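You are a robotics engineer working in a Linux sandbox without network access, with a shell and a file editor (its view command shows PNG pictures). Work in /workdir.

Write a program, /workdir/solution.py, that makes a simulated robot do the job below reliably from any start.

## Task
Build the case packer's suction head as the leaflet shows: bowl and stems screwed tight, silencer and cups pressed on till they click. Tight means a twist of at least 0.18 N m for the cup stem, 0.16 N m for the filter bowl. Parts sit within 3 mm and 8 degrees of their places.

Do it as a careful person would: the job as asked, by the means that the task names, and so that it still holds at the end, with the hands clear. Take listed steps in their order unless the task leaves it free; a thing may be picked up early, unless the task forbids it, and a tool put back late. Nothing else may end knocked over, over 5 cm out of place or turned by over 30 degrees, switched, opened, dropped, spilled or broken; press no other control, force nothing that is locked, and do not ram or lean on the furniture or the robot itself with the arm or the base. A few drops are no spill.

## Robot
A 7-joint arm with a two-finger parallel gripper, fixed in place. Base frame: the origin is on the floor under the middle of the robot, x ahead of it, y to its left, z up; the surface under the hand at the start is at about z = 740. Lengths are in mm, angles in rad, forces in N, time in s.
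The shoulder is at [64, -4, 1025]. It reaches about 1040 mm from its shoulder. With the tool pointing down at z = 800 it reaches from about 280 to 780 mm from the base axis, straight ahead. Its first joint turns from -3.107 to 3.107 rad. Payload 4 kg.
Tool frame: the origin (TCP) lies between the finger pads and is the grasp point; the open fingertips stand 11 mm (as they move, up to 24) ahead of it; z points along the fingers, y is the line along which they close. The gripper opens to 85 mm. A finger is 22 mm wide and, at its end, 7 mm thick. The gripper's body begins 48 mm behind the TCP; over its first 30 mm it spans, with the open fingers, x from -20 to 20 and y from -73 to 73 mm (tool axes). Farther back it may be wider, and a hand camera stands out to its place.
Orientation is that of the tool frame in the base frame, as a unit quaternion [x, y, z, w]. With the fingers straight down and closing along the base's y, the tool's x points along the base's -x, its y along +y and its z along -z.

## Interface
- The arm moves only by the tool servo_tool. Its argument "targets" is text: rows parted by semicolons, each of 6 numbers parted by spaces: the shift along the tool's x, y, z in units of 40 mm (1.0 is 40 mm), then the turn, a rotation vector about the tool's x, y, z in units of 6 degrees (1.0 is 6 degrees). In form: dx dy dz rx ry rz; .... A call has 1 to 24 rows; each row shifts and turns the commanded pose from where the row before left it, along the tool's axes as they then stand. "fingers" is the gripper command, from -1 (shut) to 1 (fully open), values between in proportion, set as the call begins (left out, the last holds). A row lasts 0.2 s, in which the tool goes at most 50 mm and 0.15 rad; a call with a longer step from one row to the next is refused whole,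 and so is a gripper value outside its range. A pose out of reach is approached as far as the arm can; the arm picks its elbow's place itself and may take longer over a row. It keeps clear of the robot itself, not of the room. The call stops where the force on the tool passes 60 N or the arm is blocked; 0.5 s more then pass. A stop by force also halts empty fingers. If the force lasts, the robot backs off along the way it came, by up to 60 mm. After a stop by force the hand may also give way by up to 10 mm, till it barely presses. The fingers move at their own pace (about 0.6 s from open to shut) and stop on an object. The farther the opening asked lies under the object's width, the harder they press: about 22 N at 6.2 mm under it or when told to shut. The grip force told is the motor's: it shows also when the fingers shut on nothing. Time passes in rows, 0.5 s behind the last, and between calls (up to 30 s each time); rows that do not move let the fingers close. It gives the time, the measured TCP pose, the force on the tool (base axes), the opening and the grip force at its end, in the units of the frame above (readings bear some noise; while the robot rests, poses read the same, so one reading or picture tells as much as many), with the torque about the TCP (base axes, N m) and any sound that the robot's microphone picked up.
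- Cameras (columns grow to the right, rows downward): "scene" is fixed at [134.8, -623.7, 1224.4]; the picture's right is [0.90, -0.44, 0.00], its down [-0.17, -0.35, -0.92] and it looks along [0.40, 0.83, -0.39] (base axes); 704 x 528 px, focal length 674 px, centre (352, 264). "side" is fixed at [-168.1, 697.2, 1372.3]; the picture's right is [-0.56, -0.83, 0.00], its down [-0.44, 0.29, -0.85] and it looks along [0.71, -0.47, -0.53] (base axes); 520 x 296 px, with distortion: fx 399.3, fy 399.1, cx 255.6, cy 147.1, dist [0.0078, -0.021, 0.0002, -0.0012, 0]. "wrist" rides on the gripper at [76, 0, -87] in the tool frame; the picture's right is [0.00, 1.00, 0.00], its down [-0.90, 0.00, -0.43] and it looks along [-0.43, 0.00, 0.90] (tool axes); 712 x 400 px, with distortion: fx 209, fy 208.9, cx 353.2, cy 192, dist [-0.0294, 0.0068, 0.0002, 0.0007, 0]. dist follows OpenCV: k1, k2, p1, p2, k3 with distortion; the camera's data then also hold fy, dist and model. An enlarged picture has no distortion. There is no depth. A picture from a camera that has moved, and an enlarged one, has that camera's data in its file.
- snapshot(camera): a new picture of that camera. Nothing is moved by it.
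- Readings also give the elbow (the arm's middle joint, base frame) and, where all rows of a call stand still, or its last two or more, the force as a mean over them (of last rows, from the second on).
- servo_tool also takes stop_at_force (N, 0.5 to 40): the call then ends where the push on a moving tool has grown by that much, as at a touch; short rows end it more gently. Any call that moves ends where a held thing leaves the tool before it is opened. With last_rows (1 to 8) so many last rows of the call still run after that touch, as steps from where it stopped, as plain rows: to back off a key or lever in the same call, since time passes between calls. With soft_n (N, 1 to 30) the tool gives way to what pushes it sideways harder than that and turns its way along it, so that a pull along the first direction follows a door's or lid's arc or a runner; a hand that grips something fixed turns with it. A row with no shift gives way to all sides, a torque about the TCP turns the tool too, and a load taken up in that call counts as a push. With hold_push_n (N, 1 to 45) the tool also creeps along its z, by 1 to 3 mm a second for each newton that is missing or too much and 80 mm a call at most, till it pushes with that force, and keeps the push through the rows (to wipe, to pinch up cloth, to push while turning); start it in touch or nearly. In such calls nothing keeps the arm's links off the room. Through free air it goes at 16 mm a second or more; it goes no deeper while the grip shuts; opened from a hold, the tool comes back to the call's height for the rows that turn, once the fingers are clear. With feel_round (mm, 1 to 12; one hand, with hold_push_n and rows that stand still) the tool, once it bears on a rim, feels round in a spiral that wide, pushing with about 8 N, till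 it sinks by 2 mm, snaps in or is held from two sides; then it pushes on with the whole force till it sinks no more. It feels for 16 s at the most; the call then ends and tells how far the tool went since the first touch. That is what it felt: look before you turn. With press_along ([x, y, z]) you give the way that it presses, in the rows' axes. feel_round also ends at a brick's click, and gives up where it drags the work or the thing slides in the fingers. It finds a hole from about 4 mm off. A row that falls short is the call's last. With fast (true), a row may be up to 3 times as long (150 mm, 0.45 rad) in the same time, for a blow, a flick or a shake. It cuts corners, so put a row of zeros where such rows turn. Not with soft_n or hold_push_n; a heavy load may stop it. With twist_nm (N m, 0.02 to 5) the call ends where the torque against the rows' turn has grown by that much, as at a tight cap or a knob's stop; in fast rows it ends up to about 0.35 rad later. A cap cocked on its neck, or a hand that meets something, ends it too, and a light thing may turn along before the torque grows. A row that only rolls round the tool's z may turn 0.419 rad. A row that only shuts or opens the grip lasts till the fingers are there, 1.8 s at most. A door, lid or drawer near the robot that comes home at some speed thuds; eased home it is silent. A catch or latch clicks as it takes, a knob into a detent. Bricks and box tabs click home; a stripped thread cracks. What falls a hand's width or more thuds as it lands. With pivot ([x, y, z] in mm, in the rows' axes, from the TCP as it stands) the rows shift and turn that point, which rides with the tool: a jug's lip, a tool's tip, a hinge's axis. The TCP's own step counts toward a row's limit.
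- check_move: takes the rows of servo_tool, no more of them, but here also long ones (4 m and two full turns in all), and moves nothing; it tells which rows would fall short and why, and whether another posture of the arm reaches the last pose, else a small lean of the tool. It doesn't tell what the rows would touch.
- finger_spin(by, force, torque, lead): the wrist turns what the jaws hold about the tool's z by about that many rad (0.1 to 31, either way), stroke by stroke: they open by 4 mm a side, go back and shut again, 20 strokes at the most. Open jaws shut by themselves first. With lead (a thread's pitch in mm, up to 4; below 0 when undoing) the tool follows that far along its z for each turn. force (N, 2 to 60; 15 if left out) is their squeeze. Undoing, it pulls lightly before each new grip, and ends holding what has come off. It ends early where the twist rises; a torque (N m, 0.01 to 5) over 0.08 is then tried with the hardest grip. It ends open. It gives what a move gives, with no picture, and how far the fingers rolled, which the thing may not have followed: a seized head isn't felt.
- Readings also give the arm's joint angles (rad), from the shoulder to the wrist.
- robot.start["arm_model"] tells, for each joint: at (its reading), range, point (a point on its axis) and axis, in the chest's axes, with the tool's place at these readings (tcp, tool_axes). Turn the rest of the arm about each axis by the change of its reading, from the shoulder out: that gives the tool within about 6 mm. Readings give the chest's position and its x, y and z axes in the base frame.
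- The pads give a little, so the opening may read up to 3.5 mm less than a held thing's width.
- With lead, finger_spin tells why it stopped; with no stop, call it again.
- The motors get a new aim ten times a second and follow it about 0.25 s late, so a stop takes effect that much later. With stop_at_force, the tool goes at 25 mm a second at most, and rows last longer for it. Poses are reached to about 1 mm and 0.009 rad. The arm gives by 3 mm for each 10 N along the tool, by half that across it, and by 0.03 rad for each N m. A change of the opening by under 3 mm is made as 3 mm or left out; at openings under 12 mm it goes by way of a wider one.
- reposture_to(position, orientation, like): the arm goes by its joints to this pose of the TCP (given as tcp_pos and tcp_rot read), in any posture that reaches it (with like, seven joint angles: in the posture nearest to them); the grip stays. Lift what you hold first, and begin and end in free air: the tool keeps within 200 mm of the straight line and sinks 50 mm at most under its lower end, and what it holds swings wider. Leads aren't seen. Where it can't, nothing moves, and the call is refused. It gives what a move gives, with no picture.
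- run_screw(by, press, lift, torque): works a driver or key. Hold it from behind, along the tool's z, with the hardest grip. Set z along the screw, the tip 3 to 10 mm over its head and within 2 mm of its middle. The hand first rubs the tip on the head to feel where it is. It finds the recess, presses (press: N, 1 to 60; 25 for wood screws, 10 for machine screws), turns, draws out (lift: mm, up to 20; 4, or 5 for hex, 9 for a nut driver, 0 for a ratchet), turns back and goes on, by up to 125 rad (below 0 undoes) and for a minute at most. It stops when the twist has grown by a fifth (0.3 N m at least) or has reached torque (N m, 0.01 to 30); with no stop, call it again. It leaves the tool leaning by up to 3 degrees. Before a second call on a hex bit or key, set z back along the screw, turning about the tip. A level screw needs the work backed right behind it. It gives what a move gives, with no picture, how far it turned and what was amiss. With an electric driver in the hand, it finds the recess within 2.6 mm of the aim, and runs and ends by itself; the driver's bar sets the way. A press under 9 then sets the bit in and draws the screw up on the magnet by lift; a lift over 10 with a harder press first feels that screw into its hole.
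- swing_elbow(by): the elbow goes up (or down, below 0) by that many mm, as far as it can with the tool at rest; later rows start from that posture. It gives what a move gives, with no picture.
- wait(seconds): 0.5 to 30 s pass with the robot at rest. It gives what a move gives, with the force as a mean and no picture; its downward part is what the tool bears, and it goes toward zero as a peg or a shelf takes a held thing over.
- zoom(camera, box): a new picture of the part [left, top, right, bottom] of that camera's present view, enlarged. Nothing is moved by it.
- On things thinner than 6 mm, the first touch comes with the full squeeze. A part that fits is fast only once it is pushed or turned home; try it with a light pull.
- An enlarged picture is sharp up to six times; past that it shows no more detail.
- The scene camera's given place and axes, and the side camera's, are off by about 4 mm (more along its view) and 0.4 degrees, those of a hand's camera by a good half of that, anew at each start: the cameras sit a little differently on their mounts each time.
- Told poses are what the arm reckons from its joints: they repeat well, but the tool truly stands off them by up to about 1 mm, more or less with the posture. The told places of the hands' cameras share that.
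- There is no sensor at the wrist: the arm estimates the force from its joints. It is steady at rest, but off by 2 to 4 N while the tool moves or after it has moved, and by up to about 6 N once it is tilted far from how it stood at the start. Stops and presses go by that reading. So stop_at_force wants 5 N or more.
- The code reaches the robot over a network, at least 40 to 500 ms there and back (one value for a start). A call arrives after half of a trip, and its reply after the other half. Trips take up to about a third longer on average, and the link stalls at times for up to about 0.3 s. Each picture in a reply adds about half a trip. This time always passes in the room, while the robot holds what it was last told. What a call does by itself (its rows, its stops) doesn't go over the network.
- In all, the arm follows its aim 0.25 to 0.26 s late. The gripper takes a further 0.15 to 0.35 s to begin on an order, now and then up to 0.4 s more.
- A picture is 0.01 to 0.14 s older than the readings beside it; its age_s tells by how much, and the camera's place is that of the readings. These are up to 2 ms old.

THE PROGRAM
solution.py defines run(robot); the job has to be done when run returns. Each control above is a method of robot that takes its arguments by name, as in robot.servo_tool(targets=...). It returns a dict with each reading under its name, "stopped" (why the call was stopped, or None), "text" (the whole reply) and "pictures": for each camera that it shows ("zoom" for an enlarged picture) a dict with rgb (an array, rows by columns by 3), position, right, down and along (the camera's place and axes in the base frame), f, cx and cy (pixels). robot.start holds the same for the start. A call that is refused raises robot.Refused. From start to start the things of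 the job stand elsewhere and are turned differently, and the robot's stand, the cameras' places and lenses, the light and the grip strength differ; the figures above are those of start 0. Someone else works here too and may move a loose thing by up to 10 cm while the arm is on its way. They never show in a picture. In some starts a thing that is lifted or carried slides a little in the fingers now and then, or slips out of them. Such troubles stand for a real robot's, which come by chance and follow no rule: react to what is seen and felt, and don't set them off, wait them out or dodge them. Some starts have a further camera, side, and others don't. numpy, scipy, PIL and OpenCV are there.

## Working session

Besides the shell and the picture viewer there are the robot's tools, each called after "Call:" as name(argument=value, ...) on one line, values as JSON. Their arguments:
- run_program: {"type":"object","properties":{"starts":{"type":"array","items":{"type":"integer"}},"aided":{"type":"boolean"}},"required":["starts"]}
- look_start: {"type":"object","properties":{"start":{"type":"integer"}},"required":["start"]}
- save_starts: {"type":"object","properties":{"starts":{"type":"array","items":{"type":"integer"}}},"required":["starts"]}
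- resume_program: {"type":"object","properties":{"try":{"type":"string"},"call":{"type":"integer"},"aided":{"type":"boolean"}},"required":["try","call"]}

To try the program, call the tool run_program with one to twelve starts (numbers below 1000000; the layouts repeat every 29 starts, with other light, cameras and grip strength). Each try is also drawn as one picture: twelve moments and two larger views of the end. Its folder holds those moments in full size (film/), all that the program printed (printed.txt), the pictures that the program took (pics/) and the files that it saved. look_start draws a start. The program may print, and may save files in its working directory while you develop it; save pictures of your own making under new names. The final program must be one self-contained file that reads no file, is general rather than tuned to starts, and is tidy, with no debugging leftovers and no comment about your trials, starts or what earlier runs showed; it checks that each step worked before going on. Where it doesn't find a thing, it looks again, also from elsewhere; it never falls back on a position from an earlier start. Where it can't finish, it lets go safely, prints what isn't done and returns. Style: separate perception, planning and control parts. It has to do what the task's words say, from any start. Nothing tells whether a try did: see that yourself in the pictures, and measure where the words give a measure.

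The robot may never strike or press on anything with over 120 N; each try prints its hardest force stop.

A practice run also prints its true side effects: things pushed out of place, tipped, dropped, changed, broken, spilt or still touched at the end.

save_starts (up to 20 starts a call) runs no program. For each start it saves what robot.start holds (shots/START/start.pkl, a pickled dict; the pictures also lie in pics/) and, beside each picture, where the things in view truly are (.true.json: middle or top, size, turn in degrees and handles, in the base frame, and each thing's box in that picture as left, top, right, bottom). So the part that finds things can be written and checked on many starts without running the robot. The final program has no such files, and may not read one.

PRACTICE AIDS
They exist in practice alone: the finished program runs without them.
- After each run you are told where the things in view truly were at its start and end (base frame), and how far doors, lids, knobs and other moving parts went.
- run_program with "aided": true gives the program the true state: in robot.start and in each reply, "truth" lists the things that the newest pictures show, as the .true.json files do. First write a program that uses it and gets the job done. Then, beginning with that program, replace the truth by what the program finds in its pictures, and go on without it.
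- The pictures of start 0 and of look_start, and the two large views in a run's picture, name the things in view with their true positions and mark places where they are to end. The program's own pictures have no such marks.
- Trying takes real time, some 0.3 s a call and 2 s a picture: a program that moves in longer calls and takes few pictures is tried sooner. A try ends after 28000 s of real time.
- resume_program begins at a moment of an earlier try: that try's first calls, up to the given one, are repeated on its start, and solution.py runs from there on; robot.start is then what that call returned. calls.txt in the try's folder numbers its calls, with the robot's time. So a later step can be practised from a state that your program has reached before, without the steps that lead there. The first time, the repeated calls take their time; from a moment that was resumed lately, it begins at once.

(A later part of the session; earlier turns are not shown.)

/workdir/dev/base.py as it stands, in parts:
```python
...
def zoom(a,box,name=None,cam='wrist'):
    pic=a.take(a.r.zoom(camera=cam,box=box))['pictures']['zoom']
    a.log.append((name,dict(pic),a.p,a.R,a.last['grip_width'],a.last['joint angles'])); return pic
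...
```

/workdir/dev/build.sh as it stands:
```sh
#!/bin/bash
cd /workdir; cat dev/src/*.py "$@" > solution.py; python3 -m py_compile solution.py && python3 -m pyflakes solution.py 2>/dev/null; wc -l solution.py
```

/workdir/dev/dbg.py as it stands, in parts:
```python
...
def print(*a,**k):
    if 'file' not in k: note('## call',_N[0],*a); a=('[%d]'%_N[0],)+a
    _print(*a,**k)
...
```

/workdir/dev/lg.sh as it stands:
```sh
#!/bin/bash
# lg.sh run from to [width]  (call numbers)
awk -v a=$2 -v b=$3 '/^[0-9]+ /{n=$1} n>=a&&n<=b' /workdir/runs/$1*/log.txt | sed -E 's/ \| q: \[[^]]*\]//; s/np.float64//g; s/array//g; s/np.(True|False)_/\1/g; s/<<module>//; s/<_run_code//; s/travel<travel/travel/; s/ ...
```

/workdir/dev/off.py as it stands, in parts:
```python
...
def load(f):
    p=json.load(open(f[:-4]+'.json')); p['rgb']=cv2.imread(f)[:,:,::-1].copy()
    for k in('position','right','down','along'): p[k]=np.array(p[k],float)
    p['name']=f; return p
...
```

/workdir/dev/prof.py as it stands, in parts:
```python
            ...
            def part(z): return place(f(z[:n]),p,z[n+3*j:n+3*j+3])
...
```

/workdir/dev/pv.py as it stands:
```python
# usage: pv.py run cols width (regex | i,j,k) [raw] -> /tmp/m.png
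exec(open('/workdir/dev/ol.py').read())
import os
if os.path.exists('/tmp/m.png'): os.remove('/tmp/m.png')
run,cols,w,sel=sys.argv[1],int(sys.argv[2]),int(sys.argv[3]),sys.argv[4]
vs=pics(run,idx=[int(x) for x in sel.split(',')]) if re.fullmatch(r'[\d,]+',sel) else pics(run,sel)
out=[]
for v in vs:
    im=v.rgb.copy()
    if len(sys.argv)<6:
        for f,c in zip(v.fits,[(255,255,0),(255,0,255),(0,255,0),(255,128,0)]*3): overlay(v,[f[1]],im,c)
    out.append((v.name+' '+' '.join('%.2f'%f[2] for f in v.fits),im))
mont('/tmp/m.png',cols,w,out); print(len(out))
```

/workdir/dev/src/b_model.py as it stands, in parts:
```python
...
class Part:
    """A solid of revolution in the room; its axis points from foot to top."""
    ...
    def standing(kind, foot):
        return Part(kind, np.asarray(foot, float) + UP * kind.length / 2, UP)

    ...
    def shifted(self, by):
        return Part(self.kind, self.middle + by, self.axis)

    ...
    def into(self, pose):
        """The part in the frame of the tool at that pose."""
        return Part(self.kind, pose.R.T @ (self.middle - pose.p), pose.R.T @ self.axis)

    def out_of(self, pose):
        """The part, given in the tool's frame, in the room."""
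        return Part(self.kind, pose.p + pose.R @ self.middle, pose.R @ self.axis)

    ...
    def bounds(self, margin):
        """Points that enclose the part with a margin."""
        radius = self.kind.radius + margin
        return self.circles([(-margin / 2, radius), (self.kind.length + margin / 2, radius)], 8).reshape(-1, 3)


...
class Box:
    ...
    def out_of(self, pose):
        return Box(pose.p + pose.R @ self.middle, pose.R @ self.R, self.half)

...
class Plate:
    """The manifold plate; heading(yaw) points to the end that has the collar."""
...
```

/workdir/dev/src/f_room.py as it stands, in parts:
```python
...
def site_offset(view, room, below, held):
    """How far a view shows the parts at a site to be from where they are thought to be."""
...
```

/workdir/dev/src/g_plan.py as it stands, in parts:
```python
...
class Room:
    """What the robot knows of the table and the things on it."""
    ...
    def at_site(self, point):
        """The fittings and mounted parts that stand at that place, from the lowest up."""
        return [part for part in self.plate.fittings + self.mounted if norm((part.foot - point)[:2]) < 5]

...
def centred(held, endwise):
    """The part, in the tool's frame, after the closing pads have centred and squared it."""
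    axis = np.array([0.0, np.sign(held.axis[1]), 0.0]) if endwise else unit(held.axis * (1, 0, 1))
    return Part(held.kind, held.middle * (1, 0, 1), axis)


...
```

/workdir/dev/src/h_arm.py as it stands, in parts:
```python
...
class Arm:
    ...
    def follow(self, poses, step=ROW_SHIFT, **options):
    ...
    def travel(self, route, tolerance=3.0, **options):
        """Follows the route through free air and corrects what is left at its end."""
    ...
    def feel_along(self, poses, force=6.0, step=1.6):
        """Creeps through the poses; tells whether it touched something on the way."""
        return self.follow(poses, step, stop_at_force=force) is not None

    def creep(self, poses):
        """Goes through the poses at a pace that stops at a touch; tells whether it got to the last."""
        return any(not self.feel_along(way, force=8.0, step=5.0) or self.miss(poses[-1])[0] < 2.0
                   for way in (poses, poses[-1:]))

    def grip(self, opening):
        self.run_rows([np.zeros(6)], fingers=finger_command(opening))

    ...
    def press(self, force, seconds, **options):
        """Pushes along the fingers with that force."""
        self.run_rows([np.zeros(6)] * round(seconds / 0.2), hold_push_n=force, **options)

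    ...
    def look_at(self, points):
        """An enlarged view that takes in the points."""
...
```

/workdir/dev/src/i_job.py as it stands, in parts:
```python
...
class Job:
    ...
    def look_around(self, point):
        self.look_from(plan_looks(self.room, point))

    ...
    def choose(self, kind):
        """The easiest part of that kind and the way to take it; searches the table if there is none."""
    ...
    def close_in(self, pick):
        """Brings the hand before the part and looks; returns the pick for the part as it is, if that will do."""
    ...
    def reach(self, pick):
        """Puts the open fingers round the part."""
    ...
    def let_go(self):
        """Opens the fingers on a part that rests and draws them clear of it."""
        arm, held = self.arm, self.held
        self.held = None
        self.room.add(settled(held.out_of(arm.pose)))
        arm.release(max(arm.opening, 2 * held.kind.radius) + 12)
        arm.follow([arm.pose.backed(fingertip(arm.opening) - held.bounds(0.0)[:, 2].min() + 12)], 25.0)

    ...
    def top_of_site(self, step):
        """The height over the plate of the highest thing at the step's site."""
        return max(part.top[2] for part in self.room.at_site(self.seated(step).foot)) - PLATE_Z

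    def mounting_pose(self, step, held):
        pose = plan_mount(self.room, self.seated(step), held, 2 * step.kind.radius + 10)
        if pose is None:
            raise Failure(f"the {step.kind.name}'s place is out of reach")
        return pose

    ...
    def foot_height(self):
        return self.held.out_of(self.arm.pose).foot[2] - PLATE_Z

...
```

View /tmp/m.png

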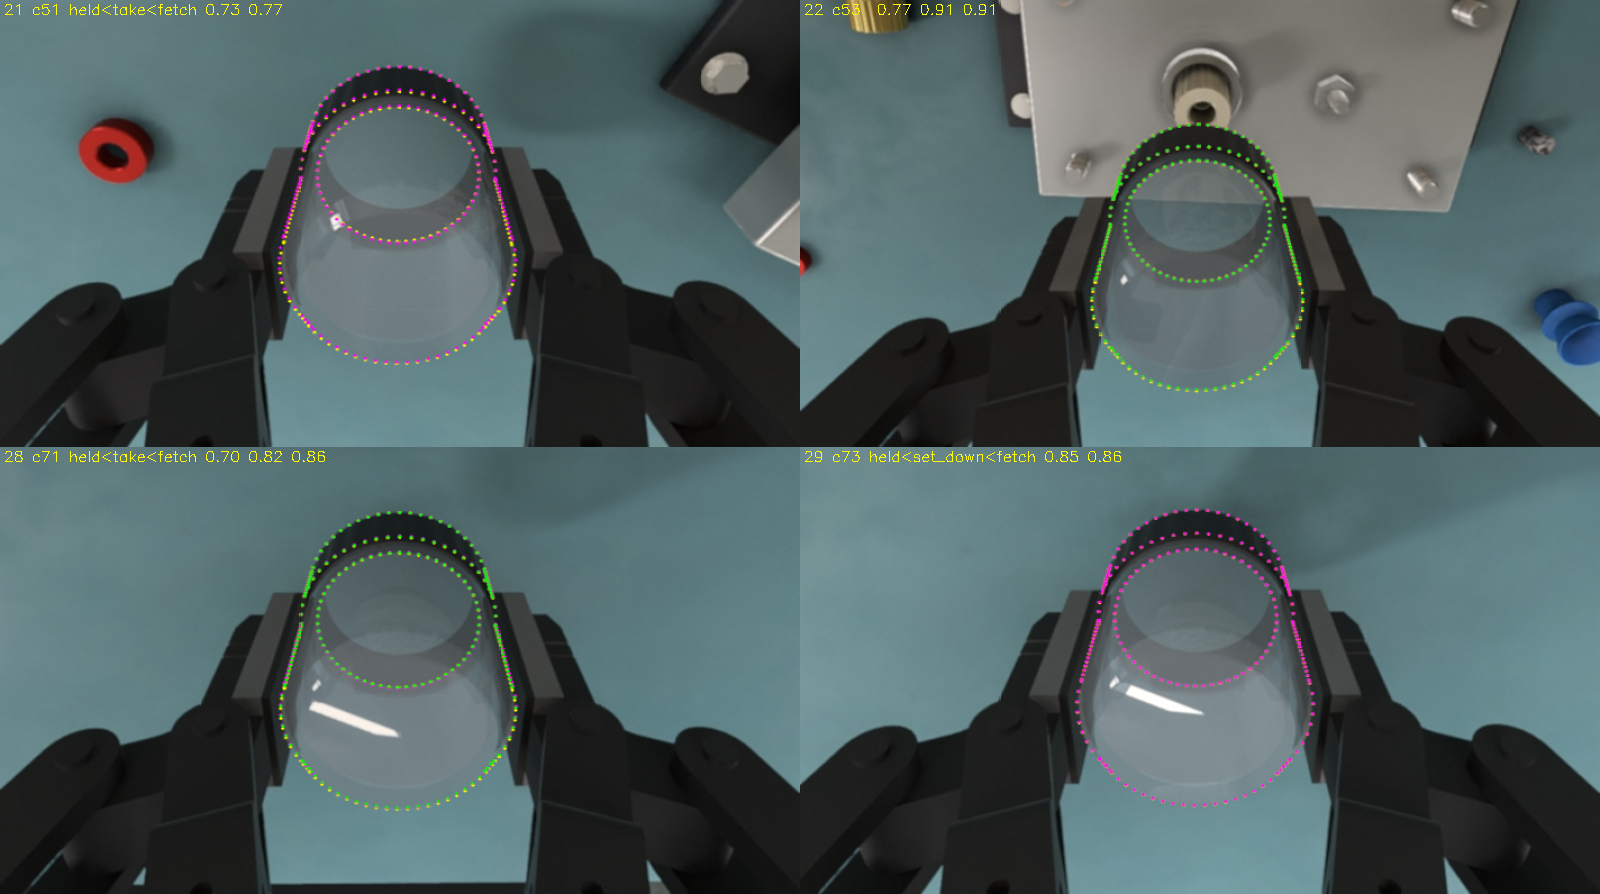

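```bash
cd /workdir; dev/lg.sh 020_start6 440 476 200
```

```text
440 zoom close_in<fetch pic 129 
 fit stem 3 at [806.26 242.93 752.56] d_tool [ 2.44 -0.64 1.08] turn 7.2 match 0.84 seen 1.00
 fit stem 3 at [805.89 243. 752.56] d_tool [-0.34 0.06 -0.15] turn 0.2 match 0.38 seen 1.00
441 servo creep<reach {saf: 8.0 'n': 10} 1143.0 | [789.6 246.3 768.7] | F: [-1.6 -0.8 1.6] | w: 42.0 | g: 0.0
442 servo grip<take {'fingers': -1.0 'n': 1} 1144.1 | [789.7 246.3 768.7] | F: [-1.4 -0.6 1.7] | w: 25.7 | g: 31.7
443 servo take<fetch {'n': 2} 1145.1 | [773.5 250.7 804.6] | F: [-0.3 0.6 -0.8] | w: 25.7 | g: 31.6
444 zoom measure_held<take pic 130 
 fit stem 2 at [790.63 247.24 788.45] d_tool [0.14 0.28 0. ] turn 0.0 match 0.72 seen 0.87
 fit stem 3 at [790.49 247.21 786.52] d_tool [-0.76 0.35 1.71] turn 1.0 match 0.73 seen 0.88
 measure_held (True True) held [ 9.05 0.28 21.6 ] [ 0.9 -0. 0.44]
445 servo travel<set_down {'n': 9} 1149.5 | [447.5 228.4 798.5] | F: [-2.1 -1.7 1.0] | w: 25.7 | g: 31.5
446 zoom measure_held<set_down pic 131 
 fit stem 2 at [462.74 237.02 782.43] d_tool [ 0.03 -0.03 -0. ] turn 0.0 match 0.74 seen 0.87
 fit stem 3 at [462.75 236.95 780.81] d_tool [-0.65 0.04 1.48] turn 1.3 match 0.86 seen 0.88
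 fit stem 4 at [462.78 236.97 780.88] d_tool [-0.59 0.03 1.43] turn 1.5 match 0.86 seen 0.88
 measure_held (True False) held [ 8.39 0.32 23.08] [ 0.91 -0. 0.42]
447 servo travel<set_down {'n': 4} 1152.6 | [433.8 178.0 800.6] | F: [-1.1 -2.4 1.0] | w: 25.7 | g: 31.6
448 zoom measure_held<set_down pic 132 
 fit stem 2 at [449.24 185.5 782.57] d_tool [ 0.03 -0.15 0. ] turn 0.0 match 0.86 seen 0.86
 fit stem 3 at [449.22 185.49 782.59] d_tool [ 0.01 -0.15 -0.03] turn 0.1 match 0.87 seen 0.86
 measure_held (True True) held [ 8.43 0.16 23.08] [ 0.91 -0. 0.42]
449 servo creep<set_down {saf: 8.0 'n': 5} 1154.5 | [432.1 178.2 778.8] | F: [-1.6 -0.5 -0.9] | w: 25.7 | g: 32.1
450 servo set_down<fetch {saf: 6.0 'n': 11} 1157.6 | [433.2 178.9 769.0] | F: [-1.5 -0.4 2.4] | w: 25.7 | g: 31.9 | stopped in row 11 FORCE
451 servo grip<release {'fingers': -0.11 'n': 1} 1158.8 | [433.2 178.9 769.0] | F: [-1.2 -0.4 2.1] | w: 38.1 | g: 0.1
452 servo let_go<set_down {'n': 2} 1159.7 | [421.2 173.4 800.8] | F: [-0.6 -1.4 -1.5] | w: 38.1 | g: 0.0
 choose stem [448. 186. 753.] yaw25 roll -0 tilt 40 lean -52 end 0 slack 16 aside 0
453 servo travel<close_in {'fingers': -0.01 'n': 11} 1163.0 | [477.6 200.2 804.2] | F: [1.4 -1.0 -1.7] | w: 42.0 | g: 0.1
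454 zoom close_in<fetch pic 133 
 fit stem 3 at [448.19 185.78 752.56] d_tool [-0.25 0.07 0.21] turn 0.5 match 0.79 seen 1.00
 fit stem 3 at [449.38 185.7 752.56] d_tool [ 0.79 0.58 -0.66] turn 4.2 match 0.40 seen 1.00
455 servo creep<reach {saf: 8.0 'n': 11} 1166.3 | [448.5 185.5 767.1] | F: [0.6 -0.4 0.0] | w: 42.0 | g: 0.2
456 servo grip<take {'fingers': -1.0 'n': 1} 1167.7 | [448.1 185.6 766.8] | F: [0.8 -0.1 0.0] | w: 26.0 | g: 32.1
457 servo take<fetch {'n': 2} 1168.7 | [476.8 200.1 804.4] | F: [0.4 0.7 -3.0] | w: 26.0 | g: 31.8
458 zoom measure_held<take pic 134 
 fit stem 2 at [477.02 200.48 790.31] d_tool [-0.29 -0.12 -0. ] turn 0.0 match 0.70 seen 0.77
 fit stem 3 at [477.23 200.57 789.54] d_tool [ 0.38 -0.11 0.45] turn 2.6 match 0.89 seen 0.80
 fit stem 4 at [478.66 201.23 788.91] d_tool [ 1.99 -0.08 -0.08] turn 6.1 match 0.74 seen 0.85
 measure_held (True False) held [ 9.69 -0.11 11.22] [ 0.76 -0. -0.65]
459 servo travel<set_down {'n': 13} 1173.5 | [596.5 245.4 795.5] | F: [-2.1 -1.9 1.7] | w: 25.7 | g: 0.2
460 zoom measure_held<set_down pic 135 
 fit stem 2 at [610.32 252.32 796.23] d_tool [ 0.71 -0.03 -0. ] turn 0.0 match 0.33 seen 0.78
 fit stem 3 at [609.93 252.09 785.56] d_tool [-7.72 0.01 6.56] turn 21.5 match 0.41 seen 0.92
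 fit stem 4 at [608.11 251.39 786.25] d_tool [-8.45 -0.12 4.64] turn 8.6 match 0.65 seen 0.87
 measure_held (True False) held [ 1.24 -0.23 15.86] [ 0.66 0. -0.75]
461 servo travel<set_down {'n': 4} 1176.4 | [599.9 248.6 806.7] | F: [-1.5 -0.9 -1.7] | w: 23.6 | g: 31.8
462 zoom measure_held<set_down pic 136 
 fit stem 2 at [611.39 253.52 796.43] d_tool [ 0.75 0.69 -0. ] turn 0.0 match 0.56 seen 0.84
 fit stem 3 at [610.8 253.44 786.01] d_tool [-6.52 0.52 7.49] turn 0.8 match 0.63 seen 0.85
 measure_held (True True) held [ 1.99 0.46 15.86] [ 0.66 0. -0.75]
463 servo creep<set_down {saf: 8.0 'n': 5} 1178.2 | [599.1 247.5 798.8] | F: [-0.6 -0.3 0.5] | w: 23.6 | g: 32.4 | stopped in row 4 FORCE
464 servo creep<set_down {saf: 8.0 'n': 4} 1179.3 | [599.4 247.8 798.8] | F: [-1.0 -0.7 2.5] | w: 23.6 | g: 32.7 | stopped in row 3 FORCE
465 servo set_down<fetch {'n': 1} 1180.0 | [599.4 246.5 835.5] | F: [-1.3 -2.1 -0.4] | w: 23.6 | g: 31.8
## call 465 Setback: the spot on the table is not free.
466 servo travel<set_down {'n': 3} 1182.0 | [514.6 263.4 805.0] | F: [-2.5 -1.9 0.9] | w: 23.6 | g: 31.6
467 zoom measure_held<set_down pic 137 
 fit stem 2 at [525.54 269.17 794.43] d_tool [0.01 0.02 0. ] turn 0.0 match 0.57 seen 0.84
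 fit stem 3 at [525.77 268.76 795.51] d_tool [ 0.71 0.48 -0.82] turn 2.5 match 0.57 seen 0.81
 measure_held (True True) held [ 2. 0.48 15.86] [ 0.66 0. -0.75]
468 servo creep<set_down {saf: 8.0 'n': 5} 1183.9 | [515.9 262.5 798.6] | F: [-3.9 -1.0 1.5] | w: 23.6 | g: 31.9 | stopped in row 4 FORCE
469 servo creep<set_down {saf: 8.0 'n': 3} 1185.0 | [515.3 263.2 798.6] | F: [-0.8 -1.4 1.0] | w: 23.6 | g: 31.6 | stopped in row 3 FORCE
470 servo set_down<resume {'n': 1} 1185.8 | [515.3 261.6 835.6] | F: [-1.9 -2.7 0.7] | w: 23.6 | g: 31.4
## call 470 Setback: the spot on the table is not free.
471 servo travel<set_down {'n': 4} 1188.0 | [552.4 339.9 805.8] | F: [-2.4 -1.8 -0.5] | w: 23.6 | g: 31.4
472 zoom measure_held<set_down pic 138 
 fit stem 2 at [562.55 346.71 795.09] d_tool [ 0.04 -0. 0. ] turn 0.0 match 0.56 seen 0.85
 fit stem 3 at [562.5 346.73 794.86] d_tool [-0.14 -0.05 0.16] turn 1.0 match 0.65 seen 0.83
 measure_held (True True) held [ 2.04 0.48 15.86] [ 0.66 0. -0.75]
473 servo creep<set_down {saf: 8.0 'n': 5} 1190.0 | [552.6 338.3 798.5] | F: [0.1 -3.8 0.3] | w: 23.6 | g: 32.1 | stopped in row 5 FORCE
474 servo creep<set_down {saf: 8.0 'n': 3} 1191.0 | [552.2 339.7 798.6] | F: [-1.9 -1.8 1.5] | w: 23.6 | g: 31.9 | stopped in row 3 FORCE
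475 servo set_down<resume {'n': 1} 1191.8 | [553.0 337.1 835.1] | F: [-0.9 -1.1 -2.2] | w: 23.6 | g: 31.8
## call 475 Setback: the spot on the table is not free.
476 servo travel<set_down {'n': 3} 1193.8 | [467.4 339.8 806.2] | F: [-1.8 -1.0 0.3] | w: 23.6 | g: 31.4
```

```bash
cd /workdir; dev/lg.sh 020_start8 44 75 160 | grep -v "^[0-9]* servo"
```

```text
45 zoom examine<confirm pic 19 
 fit element 2 at [644.72 27.85 806.34] d_tool [-0. -0.03 3.66] turn 0.0 match 0.86 seen 1.00
 examine rise 0.3
 work_through DONE element (28.0 0.0) t=83 real=84
 choose bowl [811. 327. 765.] up roll 0 tilt -24 lean -24 end 0 slack 16 aside 0
49 zoom close_in<fetch pic 20 
 fit bowl 2 at [811.66 325.91 765.1 ] d_tool [0.08 0.95 0.03] turn 0.0 match 0.50 seen 1.00
 fit bowl 2 at [812.3 328.12 765.1 ] d_tool [ 1.34 -1.77 0.59] turn 0.0 match 0.21 seen 1.00
51 snapshot look_from<look_around pic 21 
53 snapshot look_from<look_around pic 22 
 update_parts ring [865. 236. 744.] up; stem [704. 291. 753.] yaw80; stem [768. 161. 753.] yaw-100; bowl [810. 326. 765.] up; ring [723. 93. 744.] up; stem [584
 choose bowl [810. 326. 765.] up roll 0 tilt -24 lean -24 end 0 slack 16 aside 0
55 zoom close_in<fetch pic 23 
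 fit bowl 2 at [811.67 326. 765.1 ] d_tool [1.32 0.37 0.58] turn 0.0 match 0.50 seen 1.00
 fit bowl 2 at [813.81 326.56 765.1 ] d_tool [2. 0.34 0.89] turn 0.0 match 0.21 seen 1.00
57 snapshot look_from<look_around pic 24 
59 snapshot look_from<look_around pic 25 
 update_parts ring [865. 236. 744.] up; stem [704. 291. 753.] yaw80; stem [767. 161. 753.] yaw-100; bowl [811. 326. 765.] up; ring [723. 93. 744.] up; stem [584
 choose bowl [811. 326. 765.] up roll 0 tilt -24 lean -24 end 0 slack 16 aside 0
61 zoom close_in<fetch pic 26 
 fit bowl 2 at [811.49 325.82 765.1 ] d_tool [0.29 0.55 0.13] turn 0.0 match 0.51 seen 1.00
 fit bowl 2 at [806.68 323.71 765.1 ] d_tool [-4.81 0. -2.11] turn 0.0 match 0.20 seen 1.00
63 snapshot look_from<look_around pic 27 
65 snapshot look_from<look_around pic 28 
 update_parts ring [865. 236. 744.] up; stem [703. 291. 753.] yaw80; bowl [811. 326. 765.] up; stem [768. 161. 753.] yaw-100; ring [723. 93. 744.] up; stem [585
 choose bowl [811. 326. 765.] up roll -0 tilt -24 lean -24 end 0 slack 16 aside 0
67 zoom close_in<fetch pic 29 
 fit bowl 2 at [811.77 325.81 765.1 ] d_tool [0.94 0.25 0.43] turn 0.0 match 0.51 seen 1.00
 fit bowl 2 at [811.94 328.02 765.1 ] d_tool [ 0.94 -1.96 0.43] turn 0.0 match 0.23 seen 1.00
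69 snapshot look_from<look_around pic 30 
71 snapshot look_from<look_around pic 31 
 update_parts ring [866. 235. 744.] up; stem [704. 291. 753.] yaw80; stem [768. 160. 753.] yaw-100; bowl [811. 326. 765.] up; ring [723. 92. 744.] up; stem [585
 choose bowl [811. 326. 765.] up roll 0 tilt -24 lean -24 end 0 slack 16 aside 0
73 zoom close_in<fetch pic 32 
 fit bowl 2 at [811.5 325.92 765.1 ] d_tool [0.75 0.14 0.33] turn 0.0 match 0.51 seen 1.00
 fit bowl 2 at [813.04 327.59 765.1 ] d_tool [ 1.9 -0.92 0.84] turn 0.0 match 0.23 seen 1.00
75 snapshot look_from<look_around pic 33 
```

```bash
cd /workdir; python3 dev/pv.py 020_start8 2 800 20,23; cp /tmp/m.png /tmp/a.png; python3 dev/pv.py 020_start6 2 800 130,131,134,135,136,137; cp /tmp/m.png /tmp/b.png; python3 dev/pv.py 020_start6 2 800 130,131,134,135,136,137 raw; cp /tmp/m.png /tmp/c.png
```

```text
2
6
6
```

View /tmp/a.png

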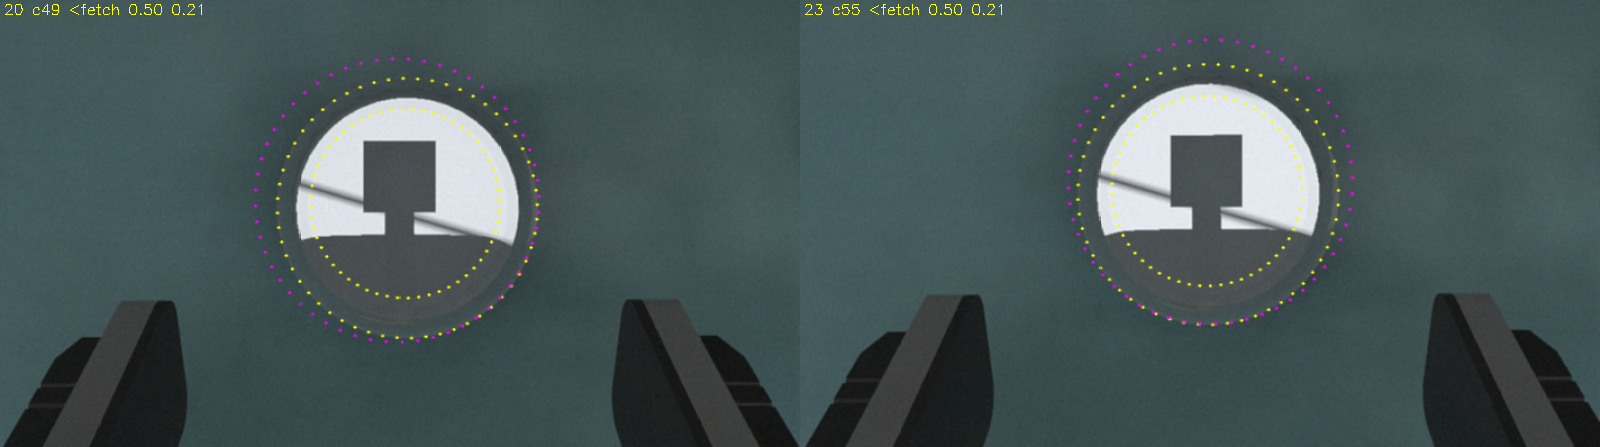

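View /tmp/b.png

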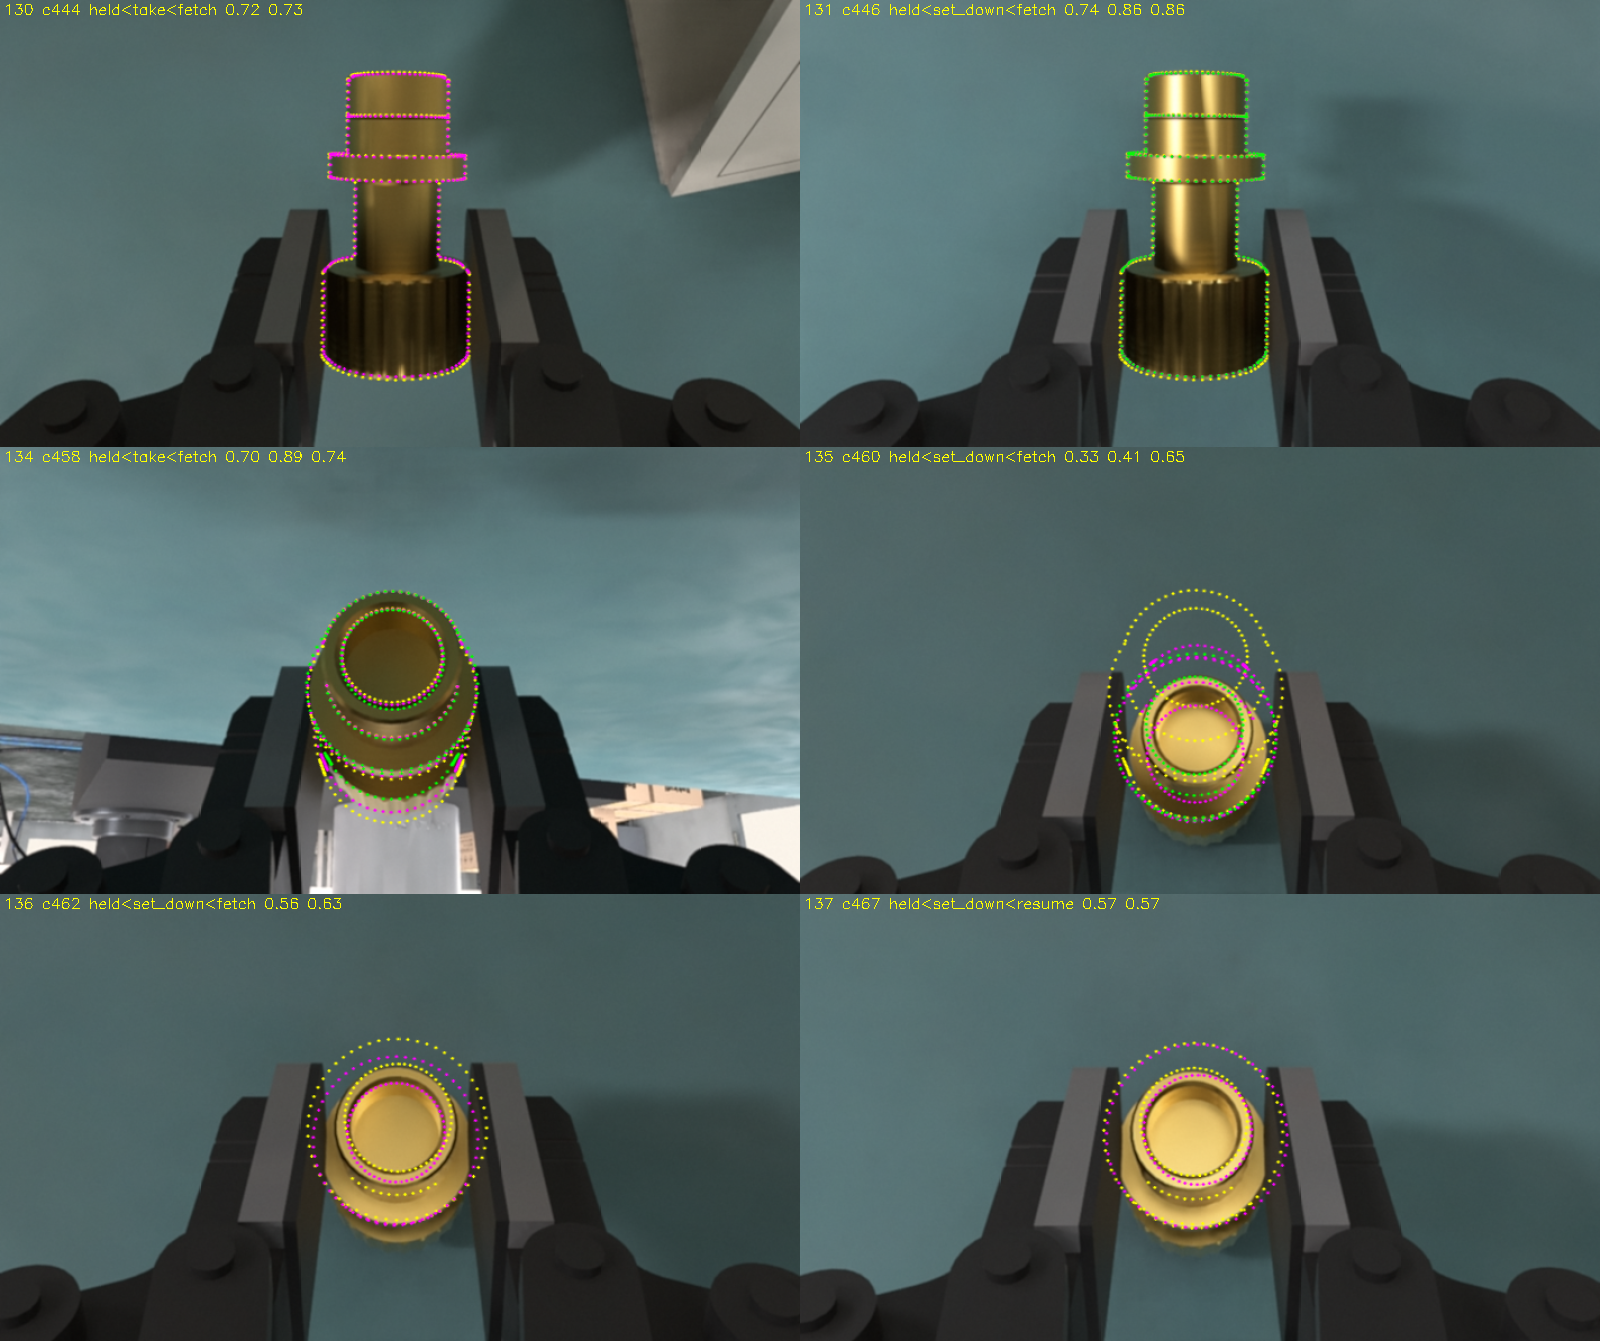

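```bash
cd /workdir; for s in 4 5 9; do echo == $s; grep -E "^## |DONE suction|left the tool" runs/020_start$s/log.txt | sed -E 's/ \| q: \[[^]]*\]//; s/ \| T: \[[^]]*\]//; s/(<[a-z_]+)(<[a-z_]+)+/\1/; s/stop_at_force/saf/' | cut -c1-175; done
```

```text
== 4
   work_through DONE suction cup (88.0, 43.0) t=1566 real=1157 (26.9s)
## call 387 Setback: the suction cup has moved in the fingers.
391 servo set_down<resume {'saf': 6.0, 'n': 10} 1587.7 | [608.8, 253.9, 784.2] | F: [-0.3, -2.1, 2.5] | w: 36.8 | g: 2.0 | stopped in row 10: the held thing left the tool; the
## call 391 Setback: the part left the fingers.
## call 444 Setback: no suction cup could be taken.
## call 497 Setback: no suction cup could be taken.
   work_through DONE suction cup (88.0, -43.0) t=1867 real=1440 (283.2s)
563 servo grip<take {'fingers': -0.15, 'n': 1} 1875.0 | [506.1, 2.1, 786.6] | F: [-1.8, -0.4, 0.8] | w: 36.4 | g: 0.0 | stopped in row 1: the held thing left the tool; the com
   work_through DONE suction cup (-88.0, 43.0) t=1894 real=1464 (23.6s)
596 servo set_down<fetch {'saf': 6.0, 'n': 10} 1934.8 | [531.4, 269.6, 778.0] | F: [-1.4, -0.2, 2.7] | w: 36.8 | g: 1.5 | stopped in row 10: the held thing left the tool; the 
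## call 596 Setback: the part left the fingers.
   work_through DONE suction cup (-88.0, -43.0) t=1971 real=1531 (67.5s)
## call 618 The suction head is built.
== 5
467 servo insert {'saf': 6.0, 'n': 21} 1405.7 | [552.2, -112.5, 886.8] | F: [-0.1, 0.4, 0.2] | w: 35.9 | g: 1.8 | stopped in row 16: the held thing left the tool; the commande
## call 467 Setback: the part left the fingers.
   work_through DONE suction cup (88.0, 43.0) t=1434 real=1132 (42.4s)
495 servo insert {'saf': 6.0, 'n': 21} 1454.9 | [637.0, -113.4, 885.9] | F: [-0.1, 0.4, -0.3] | w: 36.5 | g: 1.4 | stopped in row 17: the held thing left the tool; the command
## call 495 Setback: the part left the fingers.
   work_through DONE suction cup (88.0, -43.0) t=1484 real=1179 (47.0s)
529 servo grip<take {'fingers': -0.15, 'n': 1} 1510.7 | [531.8, -452.1, 787.7] | F: [0.8, 1.2, 0.9] | w: 30.8 | g: 15.5 | stopped in row 1: the held thing left the tool; the c
## call 531 Setback: the fingers did not close on the suction cup.
543 servo travel<travel {'n': 8} 1530.6 | [531.5, -451.8, 852.9] | F: [-0.6, 0.7, 0.3] | w: 35.5 | g: 0.0 | stopped in row 1: the held thing left the tool; the commanded pose 
## call 543 Setback: the part left the fingers.
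570 servo grip<take {'fingers': -0.15, 'n': 1} 1581.4 | [523.2, -449.2, 786.6] | F: [-0.2, 1.2, -0.2] | w: 37.2 | g: 2.4 | stopped in row 1: the held thing left the tool; the 
   work_through DONE suction cup (-88.0, 43.0) t=1600 real=1292 (113.5s)
   work_through DONE suction cup (-88.0, -43.0) t=1647 real=1333 (40.9s)
## call 610 The suction head is built.
== 9
391 servo take<fetch {'n': 2} 1210.6 | [559.4, -459.2, 815.5] | F: [-2.7, 0.8, -0.6] | w: 36.0 | g: 0.1 | stopped in row 2: the held thing left the tool; the commanded pose is
## call 391 Setback: the part left the fingers.
## call 402 Setback: the fingers did not close on the suction cup.
   work_through DONE suction cup (88.0, 43.0) t=1260 real=993 (50.6s)
## call 428 Setback: the fingers did not close on the suction cup.
   work_through DONE suction cup (88.0, -43.0) t=1305 real=1035 (42.1s)
483 servo insert {'saf': 6.0, 'n': 22} 1355.0 | [553.5, -237.7, 885.0] | F: [-2.7, 0.2, 6.1] | w: 36.8 | g: 4.0 | stopped in row 19: the held thing left the tool; the commande
## call 483 Setback: the part left the fingers.
506 servo creep<insert {'saf': 8.0, 'n': 11} 1419.4 | [552.6, -238.0, 922.4] | F: [-1.8, 0.2, 3.0] | w: 34.8 | g: 2.0 | stopped in row 9: the held thing left the tool; the com
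## call 506 Setback: the part left the fingers.
549 servo set_down<fetch {'saf': 6.0, 'n': 10} 1515.2 | [421.7, -261.1, 776.4] | F: [-1.8, 0.0, 3.0] | w: 36.4 | g: 2.4 | stopped in row 10: the held thing left the tool; the 
## call 549 Setback: the part left the fingers.
563 servo creep<insert {'saf': 8.0, 'n': 10} 1536.2 | [553.2, -237.5, 918.2] | F: [-2.4, 1.3, 4.0] | w: 36.0 | g: 2.3 | stopped in row 10: the held thing left the tool; the co
## call 563 Setback: the part left the fingers.
599 servo set_down<fetch {'saf': 6.0, 'n': 10} 1627.7 | [421.0, -258.4, 779.4] | F: [-0.6, 0.5, 4.5] | w: 36.4 | g: 2.8 | stopped in row 10: the held thing left the tool; the 
## call 599 Setback: the part left the fingers.
## call 599 Stopped: the suction cup could not be mounted.
## call 601 Not mounted: suction cup, suction cup.
```

```bash
cd /workdir; cat dev/x2.py; dev/lg.sh 020_start5 452 482 190 | grep -v "^ fit"; dev/lg.sh 020_start5 526 546 190
```

```text
def experiment(job):
    arm=job.arm
    def tz(): return arm.reply['wrist_torque'][2]
    def yaw():
        r=arm.call('zoom',camera='wrist',box=[256,150,456,262])
        p=arm.pose.p
        return [(t['yaw'],t['centre'][2]) for t in r.get('truth',[]) if norm(np.array(t['centre'][:2])-p[:2])<8 and ('stem' in t['name'] or 'bowl' in t['name'])]
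    print('q',arm.reply['joint angles'],yaw())
    q=arm.reply['joint angles'][6]
    def roll(a,n=1,**k): return arm.run_rows([np.r_[0,0,0,0,0,a/n]]*n,**k)
    roll(q-0.8,20)
    print('q',arm.reply['joint angles'],tz())
    out=[]
    for i in range(4): roll(.04); out.append(tz())
    for i in range(4): roll(-.04); out.append(tz())
    for i in range(4): roll(.04); out.append(tz())
    print('free',out)
    arm.grip(0); y0=arm.pose.yaw; print('grip',tz(),arm.reply['grasp_force'],yaw())
    for sgn,n in ((1,14),(-1,22)):
        out=[]
        for i in range(n):
            roll(.035*sgn); out.append('%.0f:%.2f:%s'%(np.degrees(wrap(arm.pose.yaw-y0)),tz(),(yaw() or [['']])[0][0] if i%2==0 else ''))
        print(' '.join(out),arm.sounds)
452 zoom align pic 142 
 measure_held (True True) held [-0.1 0.26 24.7 ] [-0. 0. -1.]
 site_offset [-1.91 -1.31 0. ]
453 servo creep<insert {saf: 8.0 'n': 5} 1381.8 | [638.2 -289.7 889.1] | F: [-1.4 1.2 -0.4] | w: 12.0 | g: 38.2
454 servo insert {saf: 6.0 'n': 13} 1385.1 | [637.7 -288.7 872.1] | F: [0.2 0.5 2.8] | w: 12.0 | g: 37.5
 insert foot 49.9
455 servo grip<release {'fingers': -0.51 'n': 1} 1386.4 | [637.7 -288.5 869.9] | F: [0.9 0.6 -0.3] | w: 20.7 | g: 0.0
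456 servo confirm<fasten {'n': 2} 1387.5 | [637.8 -288.3 902.3] | F: [0.6 1.2 -0.6] | w: 20.7 | g: 0.1
457 zoom examine<confirm pic 143 
 examine rise 1.0
 work_through DONE strainer (-88.0 -43.0) t=1388 real=1089
 choose cup [ 475. -198. 760.] up roll 0 tilt 0 lean 0 end 0 slack 16 aside 0
458 servo travel<close_in {'fingers': 0.32 'n': 8} 1391.1 | [474.9 -198.2 814.4] | F: [0.5 0.1 -0.1] | w: 56.8 | g: 0.0
459 zoom close_in<fetch pic 144 
460 servo creep<reach {saf: 8.0 'n': 6} 1393.6 | [473.5 -198.9 785.7] | F: [0.0 0.6 1.6] | w: 56.8 | g: 0.1
461 servo grip<take {'fingers': -0.15 'n': 1} 1394.9 | [473.7 -198.9 786.1] | F: [0.1 1.0 2.0] | w: 36.5 | g: 1.7
462 servo take<fetch {'n': 2} 1396.0 | [473.5 -199.7 815.4] | F: [0.7 0.2 0.0] | w: 36.5 | g: 2.1
463 zoom measure_held<take pic 145 
 measure_held (True True) held [-0.11 1.41 26.6 ] [-0.01 -0. -1. ]
464 servo travel<align {'n': 7} 1398.8 | [550.7 -110.6 957.5] | F: [-0.5 -0.4 -0.2] | w: 36.5 | g: 1.6
465 zoom align pic 146 
 measure_held (True True) held [-0.15 1.17 26.6 ] [-0.01 -0. -1. ]
 site_offset [ 1.43 -0.02 0. ]
466 servo creep<insert {saf: 8.0 'n': 10} 1402.1 | [551.9 -111.9 910.4] | F: [-0.1 0.7 1.3] | w: 36.5 | g: 1.8
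467 servo insert {saf: 6.0 'n': 21} 1405.7 | [552.2 -112.5 886.8] | F: [-0.1 0.4 0.2] | w: 35.9 | g: 1.8 | stopped in row 16: the held thing left the tool; the commanded pose is now the meas
## call 467 Setback: the part left the fingers.
468 wait wait<resume {'seconds': 1.5} 1407.9 | [552.2 -112.5 886.8] | F: [0.2 0.7 0.0] | w: 36.5 | g: 1.5
469 servo travel<revisit {'fingers': 0.41 'n': 4} 1409.4 | [550.4 -113.1 940.8] | F: [0.8 0.0 -1.8] | w: 60.0 | g: 0.1
470 zoom examine<revisit pic 147 
 examine rise 0.9
 choose cup [ 552. -113. 853.] up roll 0 tilt 0 lean 0 end 0 slack 16 aside 0
471 servo travel<close_in {'fingers': 0.32 'n': 2} 1411.4 | [552.5 -113.1 908.6] | F: [-0.1 0.2 -1.1] | w: 56.0 | g: 0.1
472 zoom close_in<fetch pic 148 
473 servo creep<reach {saf: 8.0 'n': 7} 1414.1 | [552.0 -112.1 879.9] | F: [-0.1 1.9 -0.1] | w: 56.0 | g: 0.0
474 servo grip<take {'fingers': -0.15 'n': 1} 1415.5 | [552.1 -112.3 880.3] | F: [-0.1 1.9 0.0] | w: 38.4 | g: 5.8
475 servo take<fetch {'n': 2} 1416.5 | [551.1 -113.2 908.2] | F: [-0.8 0.2 0.3] | w: 38.4 | g: 6.2
476 zoom measure_held<take pic 149 
 measure_held (True True) held [ 0.59 0.11 27.41] [-0. -0. -1.]
477 servo travel<align {'n': 4} 1418.6 | [550.2 -112.7 958.9] | F: [0.1 -0.5 -0.2] | w: 38.4 | g: 5.9
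478 zoom align<resume pic 150 
 measure_held (True True) held [ 0.52 0.18 27.41] [-0. -0. -1.]
 site_offset [1.34 0.18 0. ]
479 servo creep<insert {saf: 8.0 'n': 10} 1422.0 | [550.6 -113.6 910.9] | F: [-0.4 0.7 0.4] | w: 38.4 | g: 6.3
480 servo insert {saf: 6.0 'n': 21} 1426.9 | [552.0 -112.4 880.4] | F: [-0.4 0.8 2.9] | w: 38.0 | g: 6.0
 insert foot 45.5
481 servo grip<click {'fingers': -1.0 'n': 1} 1428.7 | [552.3 -112.5 880.4] | F: [-0.5 0.7 3.6] | w: 38.0 | g: 35.1
482 servo press<click {'hold_push_n': 12.0 'soft_n': 2.0 'n': 8} 1431.0 | [551.7 -112.5 879.2] | F: [-2.4 0.4 12.7] | w: 38.0 | g: 35.0 | heard: snap
526 servo travel<close_in {'fingers': 0.32 'n': 6} 1506.0 | [530.1 -452.9 815.6] | F: [-0.8 1.2 0.2] | w: 56.4 | g: 0.0
527 zoom close_in<fetch pic 163 
 fit cup 2 at [ 531.61 -451.96 759.5 ] d_tool [ 1.43 -1.06 -0. ] turn 0.0 match 0.98 seen 1.00
 fit cup 2 at [ 531.36 -451.81 759.5 ] d_tool [-0.29 0.06 0. ] turn 0.0 match 0.24 seen 1.00
528 servo creep<reach {saf: 8.0 'n': 7} 1508.6 | [531.6 -451.8 786.1] | F: [0.2 0.5 0.1] | w: 56.4 | g: 0.1
529 servo grip<take {'fingers': -0.15 'n': 1} 1510.7 | [531.8 -452.1 787.7] | F: [0.8 1.2 0.9] | w: 30.8 | g: 15.5 | stopped in row 1: the held thing left the tool; the commanded pose is now
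530 servo grip<release {'fingers': 0.32 'n': 1} 1511.8 | [531.8 -452.0 787.7] | F: [0.4 1.0 0.3] | w: 56.4 | g: 0.1
531 servo take<fetch {'n': 2} 1512.9 | [531.5 -452.1 814.6] | F: [0.6 0.6 0.5] | w: 56.4 | g: 0.0
## call 531 Setback: the fingers did not close on the cup.
532 wait wait<resume {'seconds': 1.5} 1515.1 | [531.4 -452.1 814.8] | F: [0.9 0.6 0.6] | w: 56.4 | g: 0.0
533 servo travel<look_from {'fingers': 1.0 'n': 9} 1517.6 | [503.5 -445.9 911.2] | F: [0.3 0.2 0.6] | w: 85.1 | g: 0.1
534 snapshot look_from<look_around pic 164 
535 servo travel<look_from {'fingers': 1.0 'n': 10} 1520.8 | [524.1 -424.1 910.8] | F: [0.2 0.0 1.0] | w: 85.1 | g: 0.0
536 snapshot look_from<look_around pic 165 
 update_parts cup [ 533. -453. 760.] up; cup [ 595. -662. 760.] up
 choose cup [ 533. -453. 760.] up roll 0 tilt 0 lean 0 end 0 slack 16 aside 0
537 servo travel<close_in {'fingers': 0.32 'n': 8} 1524.2 | [531.6 -453.0 814.3] | F: [-0.4 0.9 -0.4] | w: 56.4 | g: 0.1
538 zoom close_in<fetch pic 166 
 fit cup 2 at [ 531.95 -452.22 759.5 ] d_tool [-1.22 0.36 0. ] turn 0.0 match 0.98 seen 1.00
 fit cup 2 at [ 531.7 -452.05 759.5 ] d_tool [-0.29 0.05 0. ] turn 0.0 match 0.26 seen 1.00
539 servo creep<reach {saf: 8.0 'n': 6} 1526.6 | [532.2 -452.3 786.3] | F: [-0.2 0.8 1.4] | w: 56.4 | g: 0.0
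540 servo grip<take {'fingers': -0.15 'n': 1} 1527.9 | [532.4 -452.3 786.6] | F: [-0.1 1.2 1.7] | w: 37.2 | g: 2.3
541 servo take<fetch {'n': 2} 1529.0 | [531.4 -452.5 815.7] | F: [-0.4 0.3 -0.6] | w: 36.9 | g: 2.0
542 zoom measure_held<take pic 167 
 fit cup 2 at [ 530.52 -453.14 788.66] d_tool [0.23 1.36 0. ] turn 0.0 match 0.60 seen 0.71
 fit cup 3 at [ 530.29 -453.04 787.4 ] d_tool [0. 1.45 1.26] turn 1.2 match 0.62 seen 0.72
 measure_held (True True) held [-0.11 1.36 27.1 ] [-0. -0. -1.]
543 servo travel<align {'n': 8} 1530.6 | [531.5 -451.8 852.9] | F: [-0.6 0.7 0.3] | w: 35.5 | g: 0.0 | stopped in row 1: the held thing left the tool; the commanded pose is now the measured 
## call 543 Setback: the part left the fingers.
544 wait wait<resume {'seconds': 1.5} 1532.8 | [531.5 -452.0 853.2] | F: [-0.4 1.2 0.0] | w: 35.5 | g: 0.1
545 servo travel<look_from {'fingers': 1.0 'n': 8} 1535.8 | [502.0 -445.4 909.3] | F: [-0.1 -0.7 1.0] | w: 85.1 | g: 0.0
546 snapshot look_from<look_around pic 168 
```

```bash
cd /workdir; cat > dev/mkstate.py <<'E'
# mkstate.py run ndone -> dev/state.py (embedded room for resumed experiments)
import sys,pickle,glob,numpy as np
d=pickle.load(open(sorted(glob.glob(f'/workdir/runs/{sys.argv[1]}*'))[0]+'/room.pkl','rb'))
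L=lambda a:np.asarray(a).tolist()
open('/workdir/dev/state.py','w').write(f'''
def restore(job):
    job.arm.mount=np.array({L(d['mount'])})
    job.room=Room(Plate(np.array({L(d['plate'][0])}),{float(d['plate'][1])}),[Box(*map(np.array,b)) for b in {[[L(x) for x in b] for b in d['furniture']]}],np.array({L(d['table'])},np.float32))
    job.done=list(STEPS[:{sys.argv[2]}]); job.room.mounted=[job.seated(s) for s in job.done]
''')
E
python3 dev/mkstate.py 020_start5 15
cat > dev/x3.py <<'E'

def experiment(job):
    restore(job); arm=job.arm; room=job.room
    room.loose=[Part.standing(CUP,(475,-198,740))]
    job.look_around(room.loose[0].middle)
    step=STEPS[15]
    def side(tag):
        for cam in ('scene',):
            pic=job.arm.robot.snapshot(camera=cam)['pictures'][cam]
            c=job.held.out_of(arm.pose).middle if job.held else arm.p
            l=c-pic['position']; u=pic['cx']+pic['f']*(l@pic['right'])/(l@pic['along']); v=pic['cy']+pic['f']*(l@pic['down'])/(l@pic['along'])
            z=job.arm.robot.zoom(camera=cam,box=[int(u-59),int(v-44),int(u+59),int(v+44)])['pictures']['zoom']
            cv2.imwrite('side_%s.png'%tag,np.asarray(z['rgb'],np.uint8)[...,::-1])
    for s in (34,32,30,1):
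      try:
        pick=job.close_in(job.choose(CUP))
        job.reach(pick); arm.grip(s)
        job.held=centred(pick.part.into(arm.pose),False)
        print('squeeze',s,'w',arm.opening,'g',arm.reply['grasp_force'])
        arm.follow([pick.standoff],25.0)
        arm.look_at(job.held.out_of(arm.pose).bounds(10.0)); _PICS[-1]['held']=(job.held.middle,job.held.axis)
        seated=job.seated(step); pose=job.mounting_pose(step,job.held); below=room.at_site(seated.foot)
        job.travel(pose.shifted((job.top_of_site(step)+56-step.seat)*UP))
        view=arm.look_at(np.vstack([job.held.out_of(arm.pose).bounds(6.0)]+[p.bounds(14.0) for p in below]))
        err=site_offset(view,room,below,job.held.out_of(view.pose))
        pose=pose.shifted(seated.foot+err-job.held.out_of(pose).foot)
        at=lambda h:pose.shifted((h-step.seat)*UP); top=job.top_of_site(step)
        arm.creep([at(top+16),at(top+8)])
        arm.feel_along([at(top+5),at(step.rest-2)])
        print(' felt foot %.1f'%job.foot_height(),arm.reply['contact_force'],arm.opening,arm.reply['grasp_force'],arm.reply['stopped'])
        side('%d'%s)
        arm.press(8.0,1.0,soft_n=2.0)
        print(' press foot %.1f'%job.foot_height(),arm.reply['contact_force'],arm.opening,arm.reply['grasp_force'],arm.reply['stopped'],arm.sounds)
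        arm.press(14.0,1.6,soft_n=2.0)
        print(' press foot %.1f'%job.foot_height(),arm.reply['contact_force'],arm.opening,arm.reply['grasp_force'],arm.reply['stopped'],arm.sounds)
        arm.follow([at(top+25)],4.0)
        print(' lifted',arm.opening,arm.reply['grasp_force'],arm.reply['stopped'],arm.sounds); arm.sounds.clear()
        p=pick.grasp
        job.travel(p.shifted(30*UP)); arm.creep([p.shifted(8*UP)]); arm.feel_along([p.shifted(-3*UP)],step=1.2)
        print(' down dz %.1f'%(arm.p[2]-p.p[2]),arm.reply['stopped']); job.let_go()
      except Setback as e: print('setback',e)
E
dev/build.sh dev/dbg.py dev/state.py dev/x3.py; grep -n "^45[678] " runs/020_start5/calls.txt | cut -c1-120
```

```text
2149 solution.py
456:456 1387.5 s servo_tool
457:457 1387.7 s zoom
458:458 1391.1 s servo_tool
```

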